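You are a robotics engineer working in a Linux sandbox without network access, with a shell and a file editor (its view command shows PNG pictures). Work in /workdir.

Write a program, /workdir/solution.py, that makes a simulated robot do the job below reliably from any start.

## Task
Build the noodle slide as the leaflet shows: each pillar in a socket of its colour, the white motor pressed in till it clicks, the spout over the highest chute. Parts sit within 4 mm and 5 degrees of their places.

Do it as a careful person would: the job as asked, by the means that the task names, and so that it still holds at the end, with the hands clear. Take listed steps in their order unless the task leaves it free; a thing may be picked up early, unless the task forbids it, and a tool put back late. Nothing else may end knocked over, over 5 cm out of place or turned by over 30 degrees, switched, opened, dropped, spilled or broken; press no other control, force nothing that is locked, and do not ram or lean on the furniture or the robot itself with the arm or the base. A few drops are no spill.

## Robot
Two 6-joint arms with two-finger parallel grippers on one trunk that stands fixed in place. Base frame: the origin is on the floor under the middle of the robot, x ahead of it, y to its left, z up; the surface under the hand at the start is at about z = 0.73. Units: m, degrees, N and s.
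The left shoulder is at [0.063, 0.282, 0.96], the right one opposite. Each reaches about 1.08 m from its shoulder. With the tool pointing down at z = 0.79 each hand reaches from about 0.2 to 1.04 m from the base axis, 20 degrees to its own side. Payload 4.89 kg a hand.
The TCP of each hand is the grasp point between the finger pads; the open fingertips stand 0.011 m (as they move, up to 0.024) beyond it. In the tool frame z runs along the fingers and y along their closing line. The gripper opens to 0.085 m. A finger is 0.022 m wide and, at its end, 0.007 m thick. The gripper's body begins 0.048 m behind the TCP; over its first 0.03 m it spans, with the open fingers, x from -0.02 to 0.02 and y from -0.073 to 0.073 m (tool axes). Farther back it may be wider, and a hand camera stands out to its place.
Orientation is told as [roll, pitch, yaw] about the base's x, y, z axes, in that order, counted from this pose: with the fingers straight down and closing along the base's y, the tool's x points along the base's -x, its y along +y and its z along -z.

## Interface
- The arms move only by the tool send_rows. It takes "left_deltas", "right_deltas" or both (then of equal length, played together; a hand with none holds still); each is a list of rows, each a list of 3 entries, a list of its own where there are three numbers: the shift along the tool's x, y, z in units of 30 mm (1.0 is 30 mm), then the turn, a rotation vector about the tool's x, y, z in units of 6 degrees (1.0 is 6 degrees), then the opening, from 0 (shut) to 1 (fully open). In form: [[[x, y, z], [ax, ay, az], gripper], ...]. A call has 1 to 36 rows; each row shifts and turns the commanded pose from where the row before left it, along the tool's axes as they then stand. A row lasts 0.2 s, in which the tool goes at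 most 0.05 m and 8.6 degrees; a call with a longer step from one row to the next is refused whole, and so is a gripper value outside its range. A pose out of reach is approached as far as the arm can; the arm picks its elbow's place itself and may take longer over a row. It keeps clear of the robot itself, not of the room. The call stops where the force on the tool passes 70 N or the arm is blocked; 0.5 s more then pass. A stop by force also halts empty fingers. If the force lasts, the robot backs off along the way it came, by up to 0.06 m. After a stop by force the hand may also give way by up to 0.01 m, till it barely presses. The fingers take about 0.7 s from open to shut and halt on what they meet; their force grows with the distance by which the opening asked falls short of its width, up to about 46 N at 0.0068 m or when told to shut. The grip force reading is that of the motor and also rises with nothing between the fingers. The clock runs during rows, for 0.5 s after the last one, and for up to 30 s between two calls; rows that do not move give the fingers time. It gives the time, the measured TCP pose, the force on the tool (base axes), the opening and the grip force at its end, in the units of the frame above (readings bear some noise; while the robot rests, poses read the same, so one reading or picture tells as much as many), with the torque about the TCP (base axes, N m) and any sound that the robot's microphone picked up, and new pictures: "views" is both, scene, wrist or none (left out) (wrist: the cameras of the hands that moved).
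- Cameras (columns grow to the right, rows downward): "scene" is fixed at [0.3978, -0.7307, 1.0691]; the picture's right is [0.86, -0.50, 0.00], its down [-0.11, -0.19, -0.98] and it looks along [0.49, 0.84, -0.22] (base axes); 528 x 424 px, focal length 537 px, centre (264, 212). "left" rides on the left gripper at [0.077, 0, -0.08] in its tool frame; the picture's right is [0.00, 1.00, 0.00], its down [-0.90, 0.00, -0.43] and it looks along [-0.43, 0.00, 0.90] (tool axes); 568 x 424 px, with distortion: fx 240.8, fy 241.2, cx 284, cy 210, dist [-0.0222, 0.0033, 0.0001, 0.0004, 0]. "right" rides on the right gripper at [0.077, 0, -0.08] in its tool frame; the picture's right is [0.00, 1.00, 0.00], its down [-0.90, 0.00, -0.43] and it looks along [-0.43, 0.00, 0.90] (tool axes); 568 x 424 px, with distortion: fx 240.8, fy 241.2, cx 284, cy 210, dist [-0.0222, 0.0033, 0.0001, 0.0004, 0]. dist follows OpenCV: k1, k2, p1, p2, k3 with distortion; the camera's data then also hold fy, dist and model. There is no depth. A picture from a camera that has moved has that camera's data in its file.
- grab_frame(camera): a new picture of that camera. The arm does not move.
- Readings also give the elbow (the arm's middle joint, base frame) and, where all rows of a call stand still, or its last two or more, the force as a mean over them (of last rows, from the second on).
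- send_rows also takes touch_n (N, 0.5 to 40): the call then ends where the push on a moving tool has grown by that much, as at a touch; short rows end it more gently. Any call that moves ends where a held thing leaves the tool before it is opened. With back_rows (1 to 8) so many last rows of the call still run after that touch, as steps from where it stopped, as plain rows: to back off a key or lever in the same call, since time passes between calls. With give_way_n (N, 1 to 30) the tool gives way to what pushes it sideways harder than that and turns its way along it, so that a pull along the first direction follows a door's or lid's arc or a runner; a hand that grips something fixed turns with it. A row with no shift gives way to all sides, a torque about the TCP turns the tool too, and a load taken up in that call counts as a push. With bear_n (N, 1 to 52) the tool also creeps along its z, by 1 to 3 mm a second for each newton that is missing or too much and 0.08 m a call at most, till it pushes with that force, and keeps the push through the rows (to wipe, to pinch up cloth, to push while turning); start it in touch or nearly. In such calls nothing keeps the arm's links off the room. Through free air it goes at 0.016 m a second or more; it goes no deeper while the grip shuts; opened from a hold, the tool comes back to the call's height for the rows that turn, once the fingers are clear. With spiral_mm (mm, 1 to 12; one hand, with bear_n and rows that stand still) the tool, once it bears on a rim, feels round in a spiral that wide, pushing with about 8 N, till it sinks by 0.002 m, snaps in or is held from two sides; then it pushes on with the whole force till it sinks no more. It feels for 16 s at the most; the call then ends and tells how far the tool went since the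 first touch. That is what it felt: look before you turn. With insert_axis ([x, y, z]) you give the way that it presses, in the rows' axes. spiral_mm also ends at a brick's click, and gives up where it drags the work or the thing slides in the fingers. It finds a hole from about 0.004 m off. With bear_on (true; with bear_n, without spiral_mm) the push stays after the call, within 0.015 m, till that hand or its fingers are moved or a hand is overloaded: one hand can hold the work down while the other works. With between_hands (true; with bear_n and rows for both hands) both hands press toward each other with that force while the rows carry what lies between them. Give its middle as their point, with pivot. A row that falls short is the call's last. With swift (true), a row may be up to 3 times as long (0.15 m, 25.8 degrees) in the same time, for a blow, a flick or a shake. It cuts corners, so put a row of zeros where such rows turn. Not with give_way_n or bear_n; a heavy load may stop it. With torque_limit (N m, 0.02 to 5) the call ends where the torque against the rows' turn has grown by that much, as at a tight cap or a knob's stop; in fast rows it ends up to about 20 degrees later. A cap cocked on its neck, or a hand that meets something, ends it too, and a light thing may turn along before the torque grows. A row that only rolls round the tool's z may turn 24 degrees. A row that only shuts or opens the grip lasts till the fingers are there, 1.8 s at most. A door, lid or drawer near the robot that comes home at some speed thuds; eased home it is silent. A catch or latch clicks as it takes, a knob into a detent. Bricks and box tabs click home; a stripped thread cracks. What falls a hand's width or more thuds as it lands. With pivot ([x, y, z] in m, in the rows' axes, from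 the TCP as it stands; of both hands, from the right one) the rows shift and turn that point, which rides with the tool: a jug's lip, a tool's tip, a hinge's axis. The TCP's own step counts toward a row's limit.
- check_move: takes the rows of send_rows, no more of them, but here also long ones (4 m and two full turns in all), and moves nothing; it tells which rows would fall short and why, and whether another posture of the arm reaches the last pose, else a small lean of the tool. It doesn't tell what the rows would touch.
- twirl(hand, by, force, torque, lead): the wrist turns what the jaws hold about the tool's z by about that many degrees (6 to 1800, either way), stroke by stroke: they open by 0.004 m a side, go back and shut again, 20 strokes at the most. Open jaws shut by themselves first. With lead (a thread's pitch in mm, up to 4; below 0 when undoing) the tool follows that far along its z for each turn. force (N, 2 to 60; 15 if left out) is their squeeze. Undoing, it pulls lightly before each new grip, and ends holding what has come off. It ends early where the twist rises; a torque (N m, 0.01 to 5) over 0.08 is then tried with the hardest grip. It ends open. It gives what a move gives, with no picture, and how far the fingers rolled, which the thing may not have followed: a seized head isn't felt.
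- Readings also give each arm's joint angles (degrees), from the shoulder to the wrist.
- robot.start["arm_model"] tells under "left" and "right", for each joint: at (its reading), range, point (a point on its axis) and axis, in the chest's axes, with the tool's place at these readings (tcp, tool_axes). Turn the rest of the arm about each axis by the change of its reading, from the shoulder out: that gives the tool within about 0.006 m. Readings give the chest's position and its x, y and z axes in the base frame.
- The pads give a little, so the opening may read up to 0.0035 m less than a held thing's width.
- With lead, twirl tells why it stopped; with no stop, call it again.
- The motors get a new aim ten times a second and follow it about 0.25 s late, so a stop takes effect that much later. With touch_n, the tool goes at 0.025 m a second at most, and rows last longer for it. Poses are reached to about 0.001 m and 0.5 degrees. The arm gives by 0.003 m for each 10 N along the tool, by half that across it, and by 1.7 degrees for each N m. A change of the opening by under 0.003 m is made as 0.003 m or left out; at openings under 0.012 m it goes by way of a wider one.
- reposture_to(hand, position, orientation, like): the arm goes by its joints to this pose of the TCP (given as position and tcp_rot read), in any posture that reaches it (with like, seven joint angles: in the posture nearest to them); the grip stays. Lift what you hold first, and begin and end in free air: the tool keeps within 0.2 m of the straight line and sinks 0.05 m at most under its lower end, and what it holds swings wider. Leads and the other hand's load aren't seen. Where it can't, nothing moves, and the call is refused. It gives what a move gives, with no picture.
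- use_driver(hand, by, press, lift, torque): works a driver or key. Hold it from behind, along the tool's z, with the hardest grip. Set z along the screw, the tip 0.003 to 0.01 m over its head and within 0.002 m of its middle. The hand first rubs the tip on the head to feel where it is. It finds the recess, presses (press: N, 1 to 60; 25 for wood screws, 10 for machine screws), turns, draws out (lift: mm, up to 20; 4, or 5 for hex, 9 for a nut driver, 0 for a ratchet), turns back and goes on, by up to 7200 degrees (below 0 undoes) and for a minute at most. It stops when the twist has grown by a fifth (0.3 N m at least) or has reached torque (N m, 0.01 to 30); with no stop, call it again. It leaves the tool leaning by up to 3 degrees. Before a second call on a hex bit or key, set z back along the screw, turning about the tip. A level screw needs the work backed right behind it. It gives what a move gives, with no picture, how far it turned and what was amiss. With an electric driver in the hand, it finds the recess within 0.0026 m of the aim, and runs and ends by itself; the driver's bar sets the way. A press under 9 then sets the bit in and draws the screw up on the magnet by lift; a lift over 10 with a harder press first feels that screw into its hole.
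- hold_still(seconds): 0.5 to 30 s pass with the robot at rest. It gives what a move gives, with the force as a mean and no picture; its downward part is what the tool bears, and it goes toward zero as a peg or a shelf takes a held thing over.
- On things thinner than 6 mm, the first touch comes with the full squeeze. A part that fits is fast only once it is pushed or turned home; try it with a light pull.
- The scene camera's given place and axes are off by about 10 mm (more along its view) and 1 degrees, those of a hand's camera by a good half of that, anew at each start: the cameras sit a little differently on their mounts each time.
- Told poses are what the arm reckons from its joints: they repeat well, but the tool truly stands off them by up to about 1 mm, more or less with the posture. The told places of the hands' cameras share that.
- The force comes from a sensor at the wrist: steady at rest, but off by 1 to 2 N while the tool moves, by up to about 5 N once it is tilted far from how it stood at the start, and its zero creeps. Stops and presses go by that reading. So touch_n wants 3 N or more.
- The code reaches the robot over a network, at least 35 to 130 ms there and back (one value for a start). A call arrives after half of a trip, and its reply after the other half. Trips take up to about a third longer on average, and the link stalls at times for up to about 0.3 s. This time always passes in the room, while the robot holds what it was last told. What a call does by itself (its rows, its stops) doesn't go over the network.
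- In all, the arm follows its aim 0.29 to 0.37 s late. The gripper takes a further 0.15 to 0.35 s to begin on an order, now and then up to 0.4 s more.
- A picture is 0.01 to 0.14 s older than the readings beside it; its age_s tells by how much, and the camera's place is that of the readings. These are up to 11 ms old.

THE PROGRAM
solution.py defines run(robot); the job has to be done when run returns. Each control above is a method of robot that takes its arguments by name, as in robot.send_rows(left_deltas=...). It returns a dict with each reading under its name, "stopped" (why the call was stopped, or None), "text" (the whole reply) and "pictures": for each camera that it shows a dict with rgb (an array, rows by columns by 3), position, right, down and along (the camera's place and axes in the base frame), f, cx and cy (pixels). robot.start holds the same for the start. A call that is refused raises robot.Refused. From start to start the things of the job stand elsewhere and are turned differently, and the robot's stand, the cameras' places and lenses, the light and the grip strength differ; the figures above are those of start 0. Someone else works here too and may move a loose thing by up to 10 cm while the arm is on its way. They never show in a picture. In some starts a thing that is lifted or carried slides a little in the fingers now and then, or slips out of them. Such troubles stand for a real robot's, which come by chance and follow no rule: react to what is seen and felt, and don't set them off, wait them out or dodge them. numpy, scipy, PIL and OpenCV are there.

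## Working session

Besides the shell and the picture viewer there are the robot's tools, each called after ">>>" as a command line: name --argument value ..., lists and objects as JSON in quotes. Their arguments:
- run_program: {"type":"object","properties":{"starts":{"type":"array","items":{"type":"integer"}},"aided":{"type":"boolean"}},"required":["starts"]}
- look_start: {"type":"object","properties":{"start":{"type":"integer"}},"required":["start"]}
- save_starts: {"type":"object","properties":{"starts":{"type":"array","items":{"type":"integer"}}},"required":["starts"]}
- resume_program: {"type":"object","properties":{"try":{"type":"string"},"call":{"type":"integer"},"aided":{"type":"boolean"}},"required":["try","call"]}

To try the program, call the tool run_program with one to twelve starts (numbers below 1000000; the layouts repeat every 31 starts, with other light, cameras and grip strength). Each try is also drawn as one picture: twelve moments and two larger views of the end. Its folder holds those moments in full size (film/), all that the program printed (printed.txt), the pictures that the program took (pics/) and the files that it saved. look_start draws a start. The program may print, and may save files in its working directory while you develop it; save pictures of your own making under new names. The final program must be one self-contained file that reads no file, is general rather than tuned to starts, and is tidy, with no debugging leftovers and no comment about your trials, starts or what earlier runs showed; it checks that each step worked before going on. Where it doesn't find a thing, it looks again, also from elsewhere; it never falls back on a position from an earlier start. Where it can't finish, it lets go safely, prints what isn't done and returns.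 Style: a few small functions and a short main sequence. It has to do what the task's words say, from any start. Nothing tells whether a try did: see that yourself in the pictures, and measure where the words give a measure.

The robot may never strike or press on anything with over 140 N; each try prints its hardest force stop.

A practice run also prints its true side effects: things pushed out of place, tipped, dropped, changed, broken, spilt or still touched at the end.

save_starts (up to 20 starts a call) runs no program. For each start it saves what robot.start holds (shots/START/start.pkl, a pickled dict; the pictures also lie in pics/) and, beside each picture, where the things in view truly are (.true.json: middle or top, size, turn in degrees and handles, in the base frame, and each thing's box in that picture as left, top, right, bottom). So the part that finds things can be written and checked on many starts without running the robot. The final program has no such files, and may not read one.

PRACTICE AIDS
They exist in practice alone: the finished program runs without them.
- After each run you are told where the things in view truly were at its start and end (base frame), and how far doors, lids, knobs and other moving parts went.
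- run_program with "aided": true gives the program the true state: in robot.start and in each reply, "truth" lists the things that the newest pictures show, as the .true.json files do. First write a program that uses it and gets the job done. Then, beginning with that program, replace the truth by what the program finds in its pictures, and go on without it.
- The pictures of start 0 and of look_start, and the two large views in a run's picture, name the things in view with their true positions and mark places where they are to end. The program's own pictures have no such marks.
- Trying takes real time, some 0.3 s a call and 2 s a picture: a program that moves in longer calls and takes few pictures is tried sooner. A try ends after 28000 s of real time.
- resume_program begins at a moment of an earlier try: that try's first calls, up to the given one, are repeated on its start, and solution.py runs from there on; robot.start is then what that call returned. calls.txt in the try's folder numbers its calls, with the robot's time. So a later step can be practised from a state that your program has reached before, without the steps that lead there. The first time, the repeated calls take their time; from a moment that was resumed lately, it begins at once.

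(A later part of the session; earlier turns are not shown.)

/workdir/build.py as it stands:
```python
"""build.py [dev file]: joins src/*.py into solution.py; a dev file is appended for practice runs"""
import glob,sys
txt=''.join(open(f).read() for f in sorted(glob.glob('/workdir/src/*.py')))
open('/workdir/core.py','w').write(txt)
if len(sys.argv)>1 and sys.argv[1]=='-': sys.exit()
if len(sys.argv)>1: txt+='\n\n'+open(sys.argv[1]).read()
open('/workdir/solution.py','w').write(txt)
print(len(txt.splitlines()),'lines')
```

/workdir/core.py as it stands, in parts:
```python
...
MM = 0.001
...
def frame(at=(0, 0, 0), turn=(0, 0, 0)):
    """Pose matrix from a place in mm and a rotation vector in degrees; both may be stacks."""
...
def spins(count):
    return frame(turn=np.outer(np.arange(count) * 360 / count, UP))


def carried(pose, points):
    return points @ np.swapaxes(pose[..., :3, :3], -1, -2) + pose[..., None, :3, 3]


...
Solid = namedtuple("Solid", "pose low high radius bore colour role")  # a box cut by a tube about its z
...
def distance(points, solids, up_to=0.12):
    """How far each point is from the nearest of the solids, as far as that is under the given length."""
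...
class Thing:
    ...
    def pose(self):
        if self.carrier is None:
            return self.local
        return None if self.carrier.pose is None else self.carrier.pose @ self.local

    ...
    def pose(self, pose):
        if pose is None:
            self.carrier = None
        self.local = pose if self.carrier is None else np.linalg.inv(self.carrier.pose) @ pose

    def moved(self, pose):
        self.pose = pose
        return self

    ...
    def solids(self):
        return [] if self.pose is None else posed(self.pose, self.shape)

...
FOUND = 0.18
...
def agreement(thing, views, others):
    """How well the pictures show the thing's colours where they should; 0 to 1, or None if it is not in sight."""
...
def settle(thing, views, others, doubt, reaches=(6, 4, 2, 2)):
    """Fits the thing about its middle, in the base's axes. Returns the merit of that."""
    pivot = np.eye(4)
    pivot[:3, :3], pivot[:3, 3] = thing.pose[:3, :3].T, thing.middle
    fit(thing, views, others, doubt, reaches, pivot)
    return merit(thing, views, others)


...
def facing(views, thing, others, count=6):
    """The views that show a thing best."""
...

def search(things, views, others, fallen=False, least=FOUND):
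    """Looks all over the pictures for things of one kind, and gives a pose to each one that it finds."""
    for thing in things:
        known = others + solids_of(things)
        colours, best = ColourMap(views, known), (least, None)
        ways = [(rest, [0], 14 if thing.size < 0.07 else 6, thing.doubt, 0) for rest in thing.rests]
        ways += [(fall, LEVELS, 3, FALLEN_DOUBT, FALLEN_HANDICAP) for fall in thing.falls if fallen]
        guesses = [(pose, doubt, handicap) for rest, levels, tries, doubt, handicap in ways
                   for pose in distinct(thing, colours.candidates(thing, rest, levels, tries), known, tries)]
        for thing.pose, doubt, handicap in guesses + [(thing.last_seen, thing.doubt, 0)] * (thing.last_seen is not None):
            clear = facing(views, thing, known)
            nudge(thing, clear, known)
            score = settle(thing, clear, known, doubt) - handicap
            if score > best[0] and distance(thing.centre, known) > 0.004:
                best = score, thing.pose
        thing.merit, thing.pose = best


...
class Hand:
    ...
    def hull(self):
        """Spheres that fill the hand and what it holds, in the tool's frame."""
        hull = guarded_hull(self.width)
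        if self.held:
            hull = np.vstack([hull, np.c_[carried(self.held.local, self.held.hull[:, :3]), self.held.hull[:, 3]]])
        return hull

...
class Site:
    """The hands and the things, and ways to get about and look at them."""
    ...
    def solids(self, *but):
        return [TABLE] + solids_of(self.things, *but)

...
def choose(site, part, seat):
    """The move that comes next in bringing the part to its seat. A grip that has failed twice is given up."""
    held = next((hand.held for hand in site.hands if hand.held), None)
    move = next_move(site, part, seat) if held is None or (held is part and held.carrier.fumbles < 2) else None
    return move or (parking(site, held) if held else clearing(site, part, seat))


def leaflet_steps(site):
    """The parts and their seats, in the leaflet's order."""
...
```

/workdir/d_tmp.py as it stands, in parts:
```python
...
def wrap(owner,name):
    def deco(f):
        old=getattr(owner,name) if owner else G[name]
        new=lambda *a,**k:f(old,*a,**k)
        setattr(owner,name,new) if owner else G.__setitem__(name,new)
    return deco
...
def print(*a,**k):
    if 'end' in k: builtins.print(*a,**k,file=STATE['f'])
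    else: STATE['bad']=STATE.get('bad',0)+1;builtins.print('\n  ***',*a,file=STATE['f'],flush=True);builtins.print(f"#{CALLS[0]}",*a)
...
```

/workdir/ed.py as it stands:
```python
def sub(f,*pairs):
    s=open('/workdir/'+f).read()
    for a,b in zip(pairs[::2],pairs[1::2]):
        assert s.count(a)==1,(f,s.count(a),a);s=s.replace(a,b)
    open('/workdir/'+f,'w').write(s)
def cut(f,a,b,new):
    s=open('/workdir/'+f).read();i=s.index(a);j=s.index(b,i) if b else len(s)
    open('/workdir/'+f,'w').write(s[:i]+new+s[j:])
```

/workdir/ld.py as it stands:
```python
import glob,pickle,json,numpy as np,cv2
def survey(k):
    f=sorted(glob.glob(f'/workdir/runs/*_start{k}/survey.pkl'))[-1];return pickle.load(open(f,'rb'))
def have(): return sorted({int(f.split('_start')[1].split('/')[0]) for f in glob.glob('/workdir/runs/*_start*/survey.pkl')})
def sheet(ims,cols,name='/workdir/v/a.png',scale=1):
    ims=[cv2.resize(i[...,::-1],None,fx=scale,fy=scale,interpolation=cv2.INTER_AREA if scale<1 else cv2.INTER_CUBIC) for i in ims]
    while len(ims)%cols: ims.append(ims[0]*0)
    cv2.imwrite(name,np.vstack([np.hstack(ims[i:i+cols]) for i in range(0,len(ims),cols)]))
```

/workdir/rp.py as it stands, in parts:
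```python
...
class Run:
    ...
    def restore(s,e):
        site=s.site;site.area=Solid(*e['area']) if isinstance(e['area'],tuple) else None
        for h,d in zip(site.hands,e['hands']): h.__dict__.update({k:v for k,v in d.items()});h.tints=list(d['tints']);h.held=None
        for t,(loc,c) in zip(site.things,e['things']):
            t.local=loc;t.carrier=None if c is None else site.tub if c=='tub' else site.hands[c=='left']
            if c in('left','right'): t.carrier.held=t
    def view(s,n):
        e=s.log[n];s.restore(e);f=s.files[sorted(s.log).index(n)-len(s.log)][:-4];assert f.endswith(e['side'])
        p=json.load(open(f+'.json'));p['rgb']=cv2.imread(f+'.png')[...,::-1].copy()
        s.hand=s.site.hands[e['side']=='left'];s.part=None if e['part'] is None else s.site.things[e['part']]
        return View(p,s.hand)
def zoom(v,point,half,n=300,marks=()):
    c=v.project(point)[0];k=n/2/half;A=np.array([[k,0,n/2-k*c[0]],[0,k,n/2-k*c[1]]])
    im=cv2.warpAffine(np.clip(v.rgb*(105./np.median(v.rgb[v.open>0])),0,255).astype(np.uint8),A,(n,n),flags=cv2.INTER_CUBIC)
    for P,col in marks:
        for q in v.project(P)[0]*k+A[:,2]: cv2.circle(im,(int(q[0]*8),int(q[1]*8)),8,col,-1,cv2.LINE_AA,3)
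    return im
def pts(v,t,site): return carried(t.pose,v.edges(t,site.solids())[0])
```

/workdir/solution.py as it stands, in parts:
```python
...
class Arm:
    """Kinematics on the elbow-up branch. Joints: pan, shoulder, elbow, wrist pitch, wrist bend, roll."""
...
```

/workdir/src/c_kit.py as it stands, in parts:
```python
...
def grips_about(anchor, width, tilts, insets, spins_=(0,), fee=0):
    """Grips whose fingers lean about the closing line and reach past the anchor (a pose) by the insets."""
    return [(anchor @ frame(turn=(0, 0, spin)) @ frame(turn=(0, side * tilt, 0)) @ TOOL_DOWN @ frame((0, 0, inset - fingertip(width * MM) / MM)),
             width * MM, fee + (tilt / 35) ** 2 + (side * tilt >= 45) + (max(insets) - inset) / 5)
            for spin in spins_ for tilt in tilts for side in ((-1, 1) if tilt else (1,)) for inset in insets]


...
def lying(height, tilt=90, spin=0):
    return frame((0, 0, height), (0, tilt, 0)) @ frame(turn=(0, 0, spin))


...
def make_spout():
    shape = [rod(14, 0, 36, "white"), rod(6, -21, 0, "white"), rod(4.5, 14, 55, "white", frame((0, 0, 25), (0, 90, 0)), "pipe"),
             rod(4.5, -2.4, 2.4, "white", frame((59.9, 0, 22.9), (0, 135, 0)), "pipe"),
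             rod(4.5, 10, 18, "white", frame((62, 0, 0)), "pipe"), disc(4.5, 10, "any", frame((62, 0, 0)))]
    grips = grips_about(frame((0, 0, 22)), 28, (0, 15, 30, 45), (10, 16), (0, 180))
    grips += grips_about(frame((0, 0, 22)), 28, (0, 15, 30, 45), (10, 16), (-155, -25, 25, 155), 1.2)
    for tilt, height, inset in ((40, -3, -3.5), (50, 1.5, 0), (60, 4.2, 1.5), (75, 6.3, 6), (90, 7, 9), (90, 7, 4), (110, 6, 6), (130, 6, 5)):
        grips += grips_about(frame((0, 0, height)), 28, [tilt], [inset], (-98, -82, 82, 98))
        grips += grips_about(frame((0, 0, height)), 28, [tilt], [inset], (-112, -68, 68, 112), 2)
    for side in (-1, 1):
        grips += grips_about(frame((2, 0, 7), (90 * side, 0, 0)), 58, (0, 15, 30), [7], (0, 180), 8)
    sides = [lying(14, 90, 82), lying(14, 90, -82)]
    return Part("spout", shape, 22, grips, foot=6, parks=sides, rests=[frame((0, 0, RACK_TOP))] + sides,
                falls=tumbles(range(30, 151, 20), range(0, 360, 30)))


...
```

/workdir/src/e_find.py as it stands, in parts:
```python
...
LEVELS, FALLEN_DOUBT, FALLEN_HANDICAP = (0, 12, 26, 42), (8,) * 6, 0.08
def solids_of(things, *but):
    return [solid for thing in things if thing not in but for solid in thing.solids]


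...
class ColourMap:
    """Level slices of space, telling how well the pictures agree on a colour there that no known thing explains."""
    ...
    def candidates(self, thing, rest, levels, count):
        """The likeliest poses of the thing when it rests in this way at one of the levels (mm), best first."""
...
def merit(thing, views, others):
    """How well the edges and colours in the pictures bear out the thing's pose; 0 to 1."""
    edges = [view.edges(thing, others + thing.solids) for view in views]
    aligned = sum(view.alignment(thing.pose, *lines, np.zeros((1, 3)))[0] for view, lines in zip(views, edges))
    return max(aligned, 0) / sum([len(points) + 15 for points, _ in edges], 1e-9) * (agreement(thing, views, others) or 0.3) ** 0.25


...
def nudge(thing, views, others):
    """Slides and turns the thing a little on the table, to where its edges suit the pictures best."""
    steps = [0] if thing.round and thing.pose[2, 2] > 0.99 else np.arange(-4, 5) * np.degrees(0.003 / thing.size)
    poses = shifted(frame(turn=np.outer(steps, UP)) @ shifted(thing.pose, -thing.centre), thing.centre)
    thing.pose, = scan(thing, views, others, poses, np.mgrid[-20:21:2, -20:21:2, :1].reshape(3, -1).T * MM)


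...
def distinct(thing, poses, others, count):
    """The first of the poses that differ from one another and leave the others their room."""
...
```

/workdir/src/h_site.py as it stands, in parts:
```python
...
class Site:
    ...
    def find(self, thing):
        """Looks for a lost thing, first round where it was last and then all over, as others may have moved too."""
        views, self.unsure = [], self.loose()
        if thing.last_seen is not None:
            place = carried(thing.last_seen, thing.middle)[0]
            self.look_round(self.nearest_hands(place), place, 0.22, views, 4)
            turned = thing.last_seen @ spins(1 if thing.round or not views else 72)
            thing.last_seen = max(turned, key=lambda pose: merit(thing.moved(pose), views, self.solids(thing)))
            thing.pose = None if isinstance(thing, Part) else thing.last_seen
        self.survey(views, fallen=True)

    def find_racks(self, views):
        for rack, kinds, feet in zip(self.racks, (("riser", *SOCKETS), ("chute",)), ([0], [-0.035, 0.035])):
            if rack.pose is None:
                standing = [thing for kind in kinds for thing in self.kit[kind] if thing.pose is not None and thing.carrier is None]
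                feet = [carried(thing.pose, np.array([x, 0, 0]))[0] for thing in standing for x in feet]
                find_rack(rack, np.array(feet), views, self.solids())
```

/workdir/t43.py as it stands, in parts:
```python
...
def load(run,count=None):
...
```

View /workdir/v/a.png

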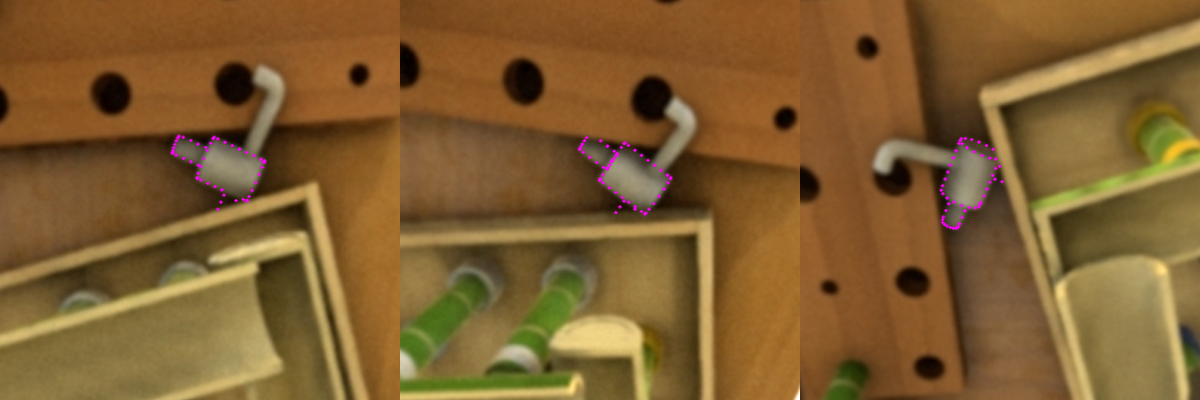

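```bash
cd /workdir && python - <<'E'
from ed import *
sub('src/e_find.py','''def search(things, views, others, fallen=False, least=FOUND):''','''def clash(thing, others):
    """How much it speaks against a tilted pose that the thing would reach into others; upright ones may stand in holes."""
    sunk = np.mean(distance(carried(thing.pose, thing.points), others, MM) == 0)
    return max(sunk - 0.2, 0) * (thing.pose[2, 2] < 0.9)


def search(things, views, others, fallen=False, least=FOUND):''',
'''            score = settle(thing, clear, known, doubt) - handicap
''','''            score = settle(thing, clear, known, doubt) - handicap - clash(thing, known)
''')
E
python build.py - && cat > t80.py <<'E'
from rp import *
import core
R=Run('026_start163');site=R.site;sp=site.kit['spout'][0]
V=[R.view(k) for k in sorted(R.log) if k>550];R.restore(R.marks[577])
print('clash',clash(sp,site.solids(sp)));sp.pose=None
search([sp],V,site.solids(),True);print(sp.merit,sp.pose,clash(sp,site.solids(sp)))
W=facing(V,sp,site.solids(sp),3)
sheet([zoom(v,sp.centre,90,400,[(pts(v,sp,site),(255,0,255))]) for v in W],3)
steps=leaflet_steps(site);seat=[s for p,s in steps if p is sp][0]
for i in range(3):
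    try: m=choose(site,sp,seat);print(m.part.name,m.hand.side,m.width,m.slack);break
    except Trouble as e: print(e)
E
python t80.py
```

```text
clash 0.0
0.3156550387580165 [[ 0.4  -0.06 -0.92  0.73]
 [ 0.91 -0.13  0.4  -0.19]
 [-0.14 -0.99 -0.    0.74]
 [ 0.    0.    0.    1.  ]] 0.0
no grip reaches both the part and its seat
no grip reaches both the part and its seat
no grip reaches both the part and its seat
```

View /workdir/v/a.png

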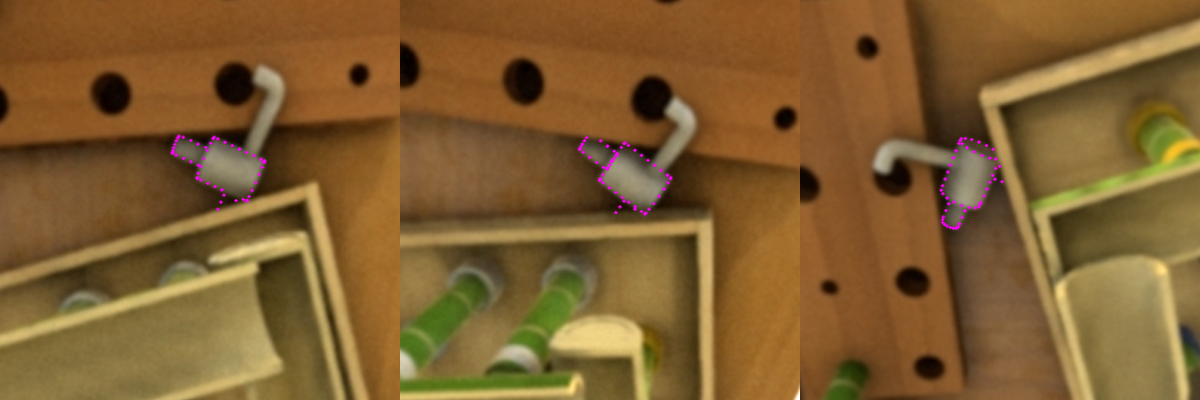

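```bash
cd /workdir && python - <<'E'
from ed import *
sub('src/e_find.py','''    sunk = np.mean(distance(carried(thing.pose, thing.points), others, MM) == 0)
    return max(sunk - 0.2, 0) * (thing.pose[2, 2] < 0.9)
''','''    if thing.pose[2, 2] > 0.9:
        return 0
    return max(np.mean(distance(carried(thing.pose, thing.hull[:, :3]), others, MM) == 0) - 0.2, 0)
''')
E
python build.py - && python t80.py
```

```text
clash 0.2791666666666667Traceback (most recent call last):
  File "/workdir/t80.py", line 6, in <module>
    search([sp],V,site.solids(),True);print(sp.merit,sp.pose,clash(sp,site.solids(sp)))
                                                             ~~~~~^^^^^^^^^^^^^^^^^^^^
  File "/workdir/core.py", line 874, in clash
    if thing.pose[2, 2] > 0.9:
       ~~~~~~~~~~^^^^^^
TypeError: 'NoneType' object is not subscriptable
```

View /workdir/v/a.png

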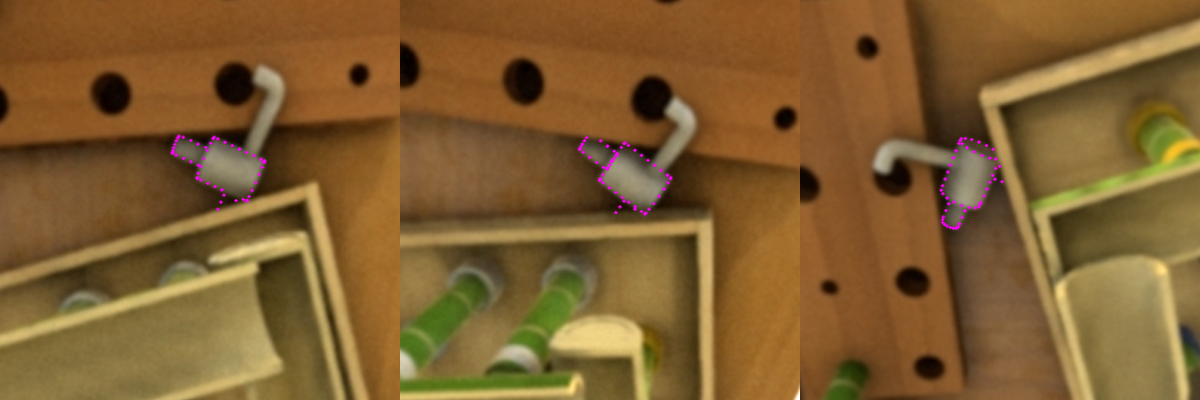

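```bash
cd /workdir && python - <<'E'
from ed import *
cut('src/e_find.py','def search(things','def find_rack','''def spun(thing, pose, views, others):
    """The pose, turned about the thing's own z as suits the pictures best."""
    turned = pose @ spins(1 if thing.round or not views else 72)
    return max(turned, key=lambda pose: merit(thing.moved(pose), views, others) - clash(thing, others))


def refine(thing, views, others, guess, doubt, handicap):
    """Fits the thing from a guessed pose. Returns its score, that before a clash is taken off, and the pose."""
    clear = facing(views, thing.moved(guess), others)
    nudge(thing, clear, others)
    score = (settle(thing, clear, others, doubt) - handicap) * (distance(thing.centre, others) > 0.004)
    return score - clash(thing, others), score, thing.pose


def search(things, views, others, fallen=False, least=FOUND):
    """Looks all over the pictures for things of one kind, and gives a pose to each one that it finds."""
    for thing in things:
        known = others + solids_of(things)
        colours = ColourMap(views, known)
        ways = [(rest, [0], 14 if thing.size < 0.07 else 6, thing.doubt, 0) for rest in thing.rests]
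        ways += [(fall, LEVELS, 3, FALLEN_DOUBT, FALLEN_HANDICAP) for fall in thing.falls if fallen]
        guesses = [(pose, doubt, handicap) for rest, levels, tries, doubt, handicap in ways
                   for pose in distinct(thing, colours.candidates(thing, rest, levels, tries), known, tries)]
        guesses += [(thing.last_seen, thing.doubt, 0)] * (thing.last_seen is not None)
        fits = [refine(thing, views, known, *guess) for guess in guesses]
        for *_, pose in sorted(fits, key=lambda found: -found[1])[:2 * bool(fallen and thing.falls and not thing.round)]:
            guess = spun(thing, pose, facing(views, thing.moved(pose), known), known)
            fits.append(refine(thing, views, known, guess, FALLEN_DOUBT, FALLEN_HANDICAP))
        thing.merit, _, thing.pose = max([(least, 0, None)] + fits, key=lambda found: found[0])


''')
sub('src/h_site.py','''            turned = thing.last_seen @ spins(1 if thing.round or not views else 72)
            thing.last_seen = max(turned, key=lambda pose: merit(thing.moved(pose), views, self.solids(thing)))
''','''            thing.last_seen = spun(thing, thing.last_seen, views, self.solids(thing))
''')
E
python build.py - && time python t80.py
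```

```text
clash 0.2791666666666667Traceback (most recent call last):
  File "/workdir/t80.py", line 6, in <module>
    search([sp],V,site.solids(),True);print(sp.merit,sp.pose,clash(sp,site.solids(sp)))
                                                             ~~~~~^^^^^^^^^^^^^^^^^^^^
  File "/workdir/core.py", line 874, in clash
    if thing.pose[2, 2] > 0.9:
       ~~~~~~~~~~^^^^^^
TypeError: 'NoneType' object is not subscriptable

real	0m58.250s
user	0m55.996s
sys	0m0.286s
```

View /workdir/v/a.png

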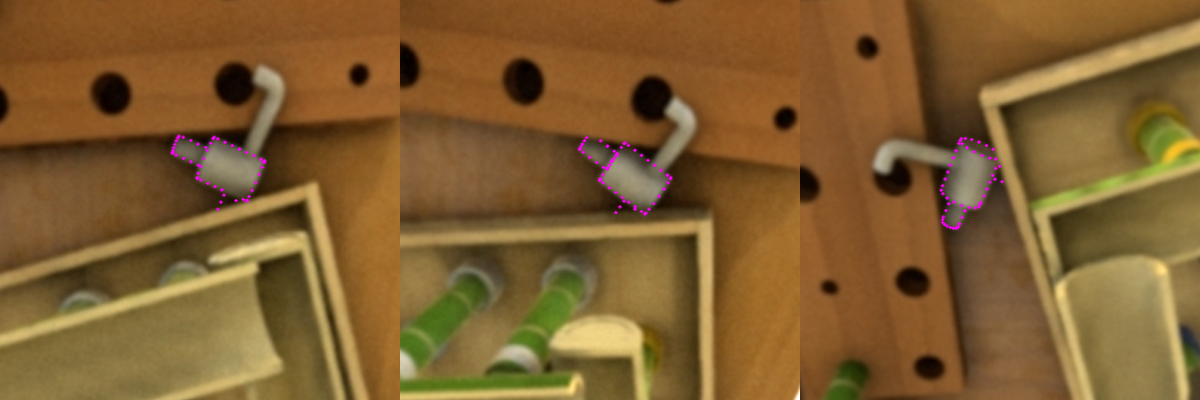

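```bash
cd /workdir && cat > t81.py <<'E'
from rp import *
R=Run('026_start163');site=R.site;sp=site.kit['spout'][0]
V=[R.view(k) for k in sorted(R.log) if k>550];R.restore(R.marks[577])
p0=sp.pose;O=site.solids(sp);W=facing(V,sp,O)
for k,P in enumerate(p0@spins(24)):
    sp.pose=P;print(k*15,'%.2f %.2f'%(merit(sp,W,O),clash(sp,O)),end=' | ')
g=spun(sp,p0,W,O);print(g)
r=refine(sp,V,O,g,FALLEN_DOUBT,FALLEN_HANDICAP);print(r,distance(sp.centre,O),agreement(sp,W,O))
sheet([zoom(v,sp.centre,90,400,[(pts(v,sp,site),(255,0,255))]) for v in W],3)
E
python t81.py
```

```text
0 0.31 0.28 | 15 0.34 0.30 | 30 0.36 0.30 | 45 0.35 0.30 | 60 0.36 0.31 | 75 0.37 0.33 | 90 0.36 0.33 | 105 0.37 0.31 | 120 0.37 0.30 | 135 0.36 0.30 | 150 0.36 0.29 | 165 0.38 0.30 | 180 0.38 0.30 | 195 0.31 0.00 | 210 0.42 0.00 | 225 0.25 0.00 | 240 0.18 0.00 | 255 0.17 0.00 | 270 0.19 0.00 | 285 0.17 0.00 | 300 0.16 0.00 | 315 0.16 0.00 | 330 0.21 0.00 | 345 0.23 0.00 | [[-0.34  0.22 -0.92  0.73]
 [-0.77  0.5   0.4  -0.19]
 [ 0.55  0.84 -0.    0.74]
 [ 0.    0.    0.    1.  ]]
(np.float64(0.0), np.float64(0.0), array([[-0.33,  0.23, -0.91,  0.73],
       [-0.76,  0.52,  0.4 , -0.19],
       [ 0.56,  0.83,  0.  ,  0.74],
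       [ 0.  ,  0.  ,  0.  ,  1.  ]])) 0.00018041837096555852 0.8060088177282748
```

View /workdir/v/a.png

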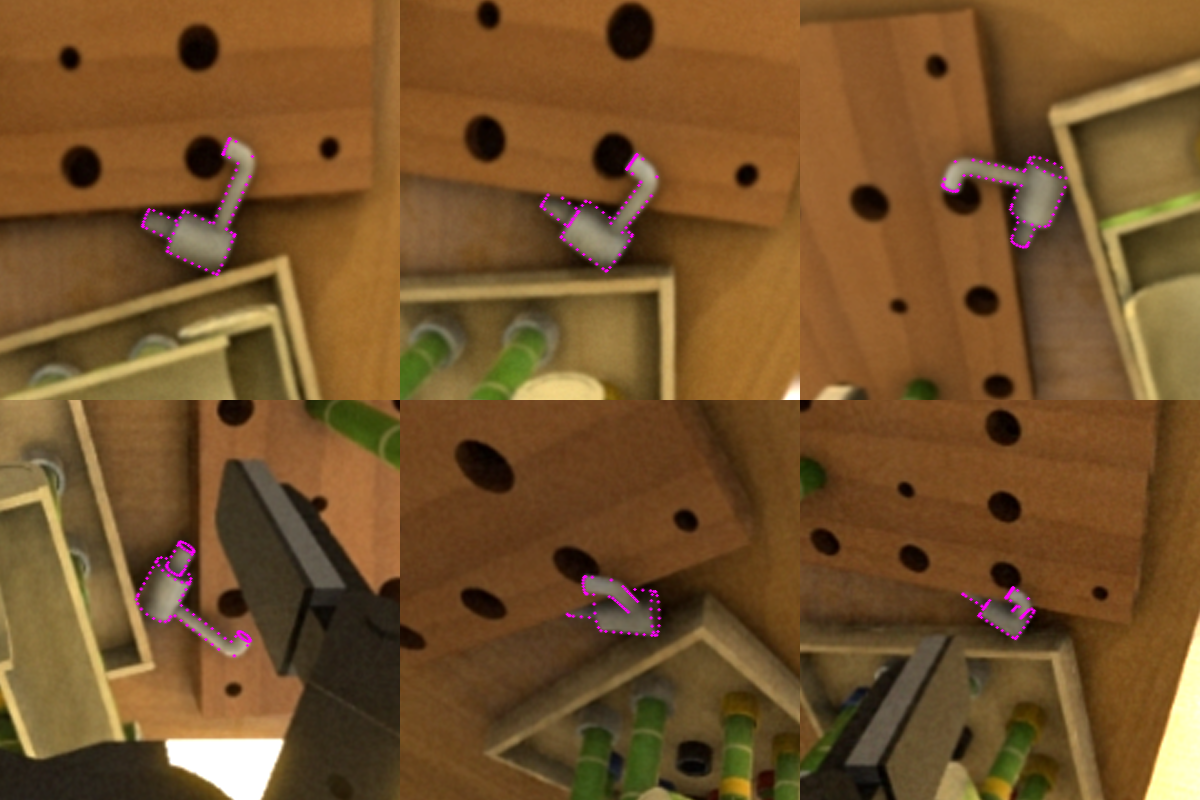

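```bash
cd /workdir && python - <<'E'
from ed import *
cut('src/e_find.py','def clash(','def spun','''def clash(thing, others):
    """How much it speaks against a pose that the thing would reach into others; an upright one may stand in a hole."""
    if thing.pose[2, 2] > 0.9:
        return float(distance(thing.centre, others) < 0.004)
    sunk = np.mean(distance(carried(thing.pose, thing.hull[:, :3]), others, MM) == 0)
    return max(sunk - 0.2, 0) + float(distance(thing.centre, others) == 0 and thing.round)


''')
sub('src/e_find.py','''    score = (settle(thing, clear, others, doubt) - handicap) * (distance(thing.centre, others) > 0.004)
''','''    score = settle(thing, clear, others, doubt) - handicap
''')
E
python build.py - && time python t80.py
```

```text
clash 0.2791666666666667
0.3963910630895946 [[-0.33  0.24 -0.91  0.73]
 [-0.75  0.51  0.41 -0.19]
 [ 0.57  0.82  0.01  0.74]
 [ 0.    0.    0.    1.  ]] 0.0
no grip reaches both the part and its seat
no grip reaches both the part and its seat
no grip reaches both the part and its seat
real	1m0.689s
user	1m1.337s
sys	0m0.241s
```

```bash
cd /workdir && python - <<'E'
from ed import *
sub('src/c_kit.py','''    sides = [lying(14, 90, 82)''','''    for roll in (-120, -90, -60, 60, 90, 120):
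        grips += grips_about(frame((42, 0, 25), (roll, 0, 0)), 9, (0, 15, 30), [4], (0, 180), 12)
    sides = [lying(14, 90, 82)''')
E
python build.py - && cat > t82.py <<'E'
from rp import *
R=Run('026_start163');site=R.site;sp=site.kit['spout'][0]
V=[R.view(k) for k in sorted(R.log) if k>550];R.restore(R.marks[577]);O=site.solids(sp)
g=spun(sp,sp.pose,facing(V,sp,O),O);r=refine(sp,V,O,g,FALLEN_DOUBT,FALLEN_HANDICAP)
print(len(sp.grips),(sp.grips['width']<.01).sum())
steps=leaflet_steps(site);seat=[s for p,s in steps if p is sp][0]
for i in range(3):
    t0=time.time()
    try: m=choose(site,sp,seat);print(m.part.name,m.hand.side,m.width,m.slack,m.target.bases,m.target.pose,time.time()-t0);break
    except Trouble as e: print(e)
E
python t82.py
```

```text
240 44
spout right 0.009000000000000001 0.008 [<core.Part object at 0x7f32949a27b0>] [[-0.5  -0.87  0.    0.79]
 [ 0.87 -0.5   0.    0.15]
 [ 0.    0.    1.    0.99]
 [ 0.    0.    0.    1.  ]] 17.941959381103516
```

```bash
cd /workdir && cat > d_resume.py <<'E'

@wrap(None,'build')
def _(old,site,steps):
    for part,seat in steps:
        if part.carrier is site.tub: part.seat=seat
    old(site,steps)
def _acq(site,start):
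    STATE['site']=site;STATE['t']=start['time_s'];STATE['marks']={};e=pickle.load(open('/workdir/runs/RUN/log.pkl','rb'))['marks'][MARK];CALLS[0]=MARK
    site.area=Solid(*e['area'])
    for h,d in zip(site.hands,e['hands']): h.mount,h.tints,h.opening,h.span,h.slack=d['mount'],list(d['tints']),d['opening'],d['span'],d['slack']
    for t,(loc,c) in zip(site.things,e['things']):
        t.local=loc;t.carrier=None if c is None else site.tub if c=='tub' else site.hands[c=='left']
    site.hands[0].clicked=site.kit['motor'][0].carrier is site.tub
Site.get_acquainted=_acq
E
cat d_run.py d_resume.py | sed "s/>2200/>3000/;s/RUN/026_start163/;s/MARK/550/g" > d_tmp.py; python build.py d_tmp.py
```

```text
1937 lines
```

>>> resume_program --try "026_start163" --call 550 --aided true

```text
start 163: the program ran to its end; ended at 1578 s after 132 calls; force stops 0; side effects: none; picture: runs/030_start163/film.png
truly, at the start (base frame, m): noodle slide tub middle [0.745, 0.017, 0.748], turned -74.0 degrees; blue-banded pillar middle [0.859, -0.22, 0.83], turned -86.0 degrees; blue-banded pillar middle [0.872, -0.399, 0.83], turned -86.0 degrees; bamboo chute middle [0.711, 0.336, 0.768], turned -89.0 degrees; white-banded pillar middle [0.783, -0.225, 0.807], turned -86.0 degrees; white-banded pillar middle [0.868, -0.34, 0.807], turned -86.0 degrees; bamboo chute middle [0.781, 0.337, 0.768], turned -89.0 degrees; yellow-banded pillar middle [0.712, -0.291, 0.783], turned -86.0 degrees; yellow-banded pillar middle [0.721, -0.41, 0.783], turned -86.0 degrees; bamboo chute middle [0.851, 0.339, 0.768], turned -89.0 degrees; red-banded pillar middle [0.569, -0.216, 0.755], turned 84.0 degrees; red-banded pillar middle [0.943, -0.344, 0.755], turned -76.0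 degrees; bamboo chute middle [0.921, 0.34, 0.768], turned -89.0 degrees; riser pipe middle [0.788, -0.285, 0.798], turned -86.0 degrees; riser pipe middle [0.796, -0.405, 0.798], turned -86.0 degrees; noodle basket middle [0.636, 0.262, 0.75], turned -88.0 degrees
truly, at the end (base frame, m): noodle slide tub middle [0.745, 0.017, 0.748], turned -74.0 degrees; blue-banded pillar middle [0.827, 0.04, 0.837], turned -64.0 degrees; blue-banded pillar middle [0.846, -0.027, 0.837], turned -144.0 degrees; bamboo chute middle [0.831, 0.025, 0.95], turned -74.0 degrees; white-banded pillar middle [0.806, -0.085, 0.814], turned -40.0 degrees; white-banded pillar middle [0.739, -0.105, 0.814], turned 66.0 degrees; bamboo chute middle [0.79, -0.09, 0.903], turned -164.0 degrees; yellow-banded pillar middle [0.68, -0.064, 0.79], turned -38.0 degrees; yellow-banded pillar middle [0.661, 0.003, 0.79], turned 34.0 degrees; bamboo chute middle [0.675, -0.049, 0.856], turned 106.0 degrees; red-banded pillar middle [0.769, 0.081, 0.767], turned -156.0 degrees; red-banded pillar middle [0.701, 0.061, 0.767], turned 91.0 degrees; bamboo chute middle [0.717, 0.066, 0.809], turned 16.0 degrees; riser pipe middle [0.794, 0.154, 0.931], turned -85.0 degrees; riser pipe middle [0.794, 0.154, 0.831], turned -84.0 degrees; noodle basket middle [0.819, 0.095, 0.762], turned -42.0 degrees
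#682 cpu 82 real 426 MB 172
```

```bash
cd /workdir && cut -c1-300 runs/030_start163/log.txt
```

```text
  FIND#569 spout (array([ 709.5, -206.9,  759.7]), 89, np.float64(0.37)) cpu 49 miss422.2/89.5 
#569 1303s spout r24/66 [ 709.5 -206.9  759.7] STATION ght#572:58/0.5/0d f6:0.6 ght#576:56/0.3/0d f30:0.3 hold#581:55/1.2/-0.2d w8.8 
    put hold#584:22/0.4/0.1d ris:73/1.2 hold#586:19/0.4/-0.5d ris:69/1.3 f14:4.1 ris:52/1.4 ted#594:20/0.3/0d ris:67/1.4 ted#597:40/0.6/1d miss0.6/0.5 miss41.9/106.0 
#597 1391s spout l0/0 [767.8 152.5 999.5]  ght#601:54/0.9/0d f6:0.4 ght#605:54/0.5/0d f30:0.4 hold#608:50/0.5/0.4d w27.9 
    put hold#610:53/0.5/0.4d tub:57/1.0 ris:56/0.7 f14:5.3 tub:56/0.6 ris:62/2.2 ted#620:57/1.4/0d miss1.4/0.3 miss290.4/0.4 
#620 1440s black pillar r0/0 [ 862.6 -280.9  854.6]  ght#624:55/0.9/0d f6:0.8 ght#627:56/0.4/0d f30:1.0 hold#632:51/0.9/-0.3d w24.1 
    put hold#634:49/0.9/0.1d tub:58/0.9 f14:5.5 tub:54/0.1 ted#643:52/1.0/0d miss1.0/0.1 miss390.3/0.3 
#643 1489s dish r7/7 [ 944.1 -258.9  749.1]  ght#646:74/0.8/0d f6:0.8 ght#650:73/0.2/0d f30:0.8 hold#654:70/0.4/-0.3d w55.3 
    put hold#656:63/0.1/0.1d tub:61/0.5 bla:64/0.9 f14:6.0 tub:61/0.2 bla:57/1.0 ted#665:71/1.2/0d miss1.2/0.3 
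  OVER chu:61/0.8/0d/n315 
  OVER chu:56/1.3/0d/n259 
  OVER chu:51/1.8/1d/n295 
  OVER chu:54/1.0/0d/n278 
  OVER ris:46/1.2/1d/n136 
  OVER ris:44/1.4/0d/n111 
  OVER spo:24/1.3/1d/n90 
  OVER dis:64/1.6/1d/n271 
  *** cpu 82 real 426 MB 172
```

View /workdir/runs/030_start163/film.png

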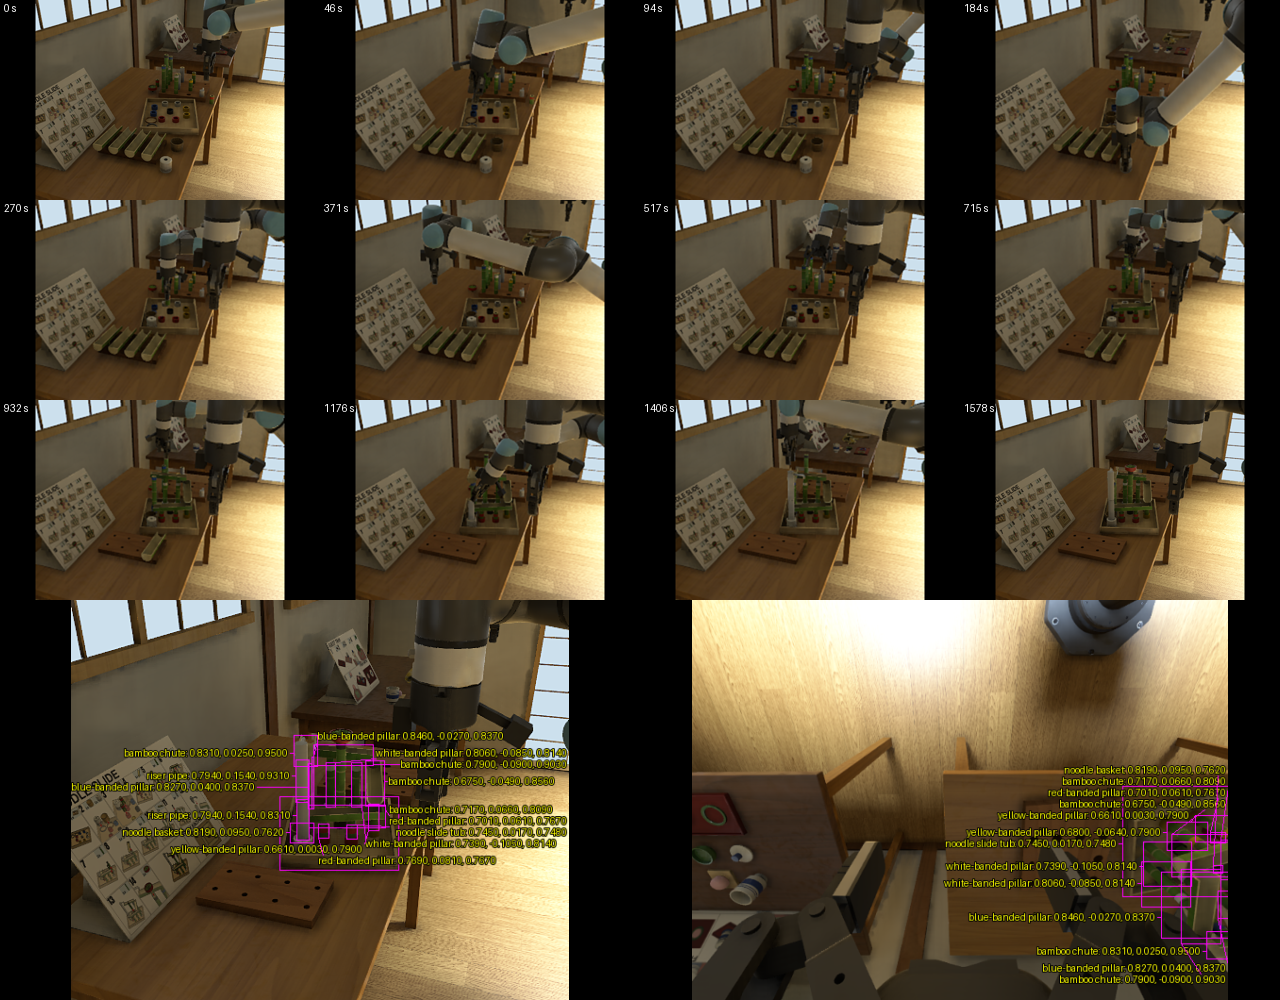

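```bash
cd /workdir && cat d_run.py d_drop.py | sed "s/>2200/>3000/" > d_tmp.py && python build.py d_tmp.py && cp solution.py keep_031.py
```

```text
1940 lines
```

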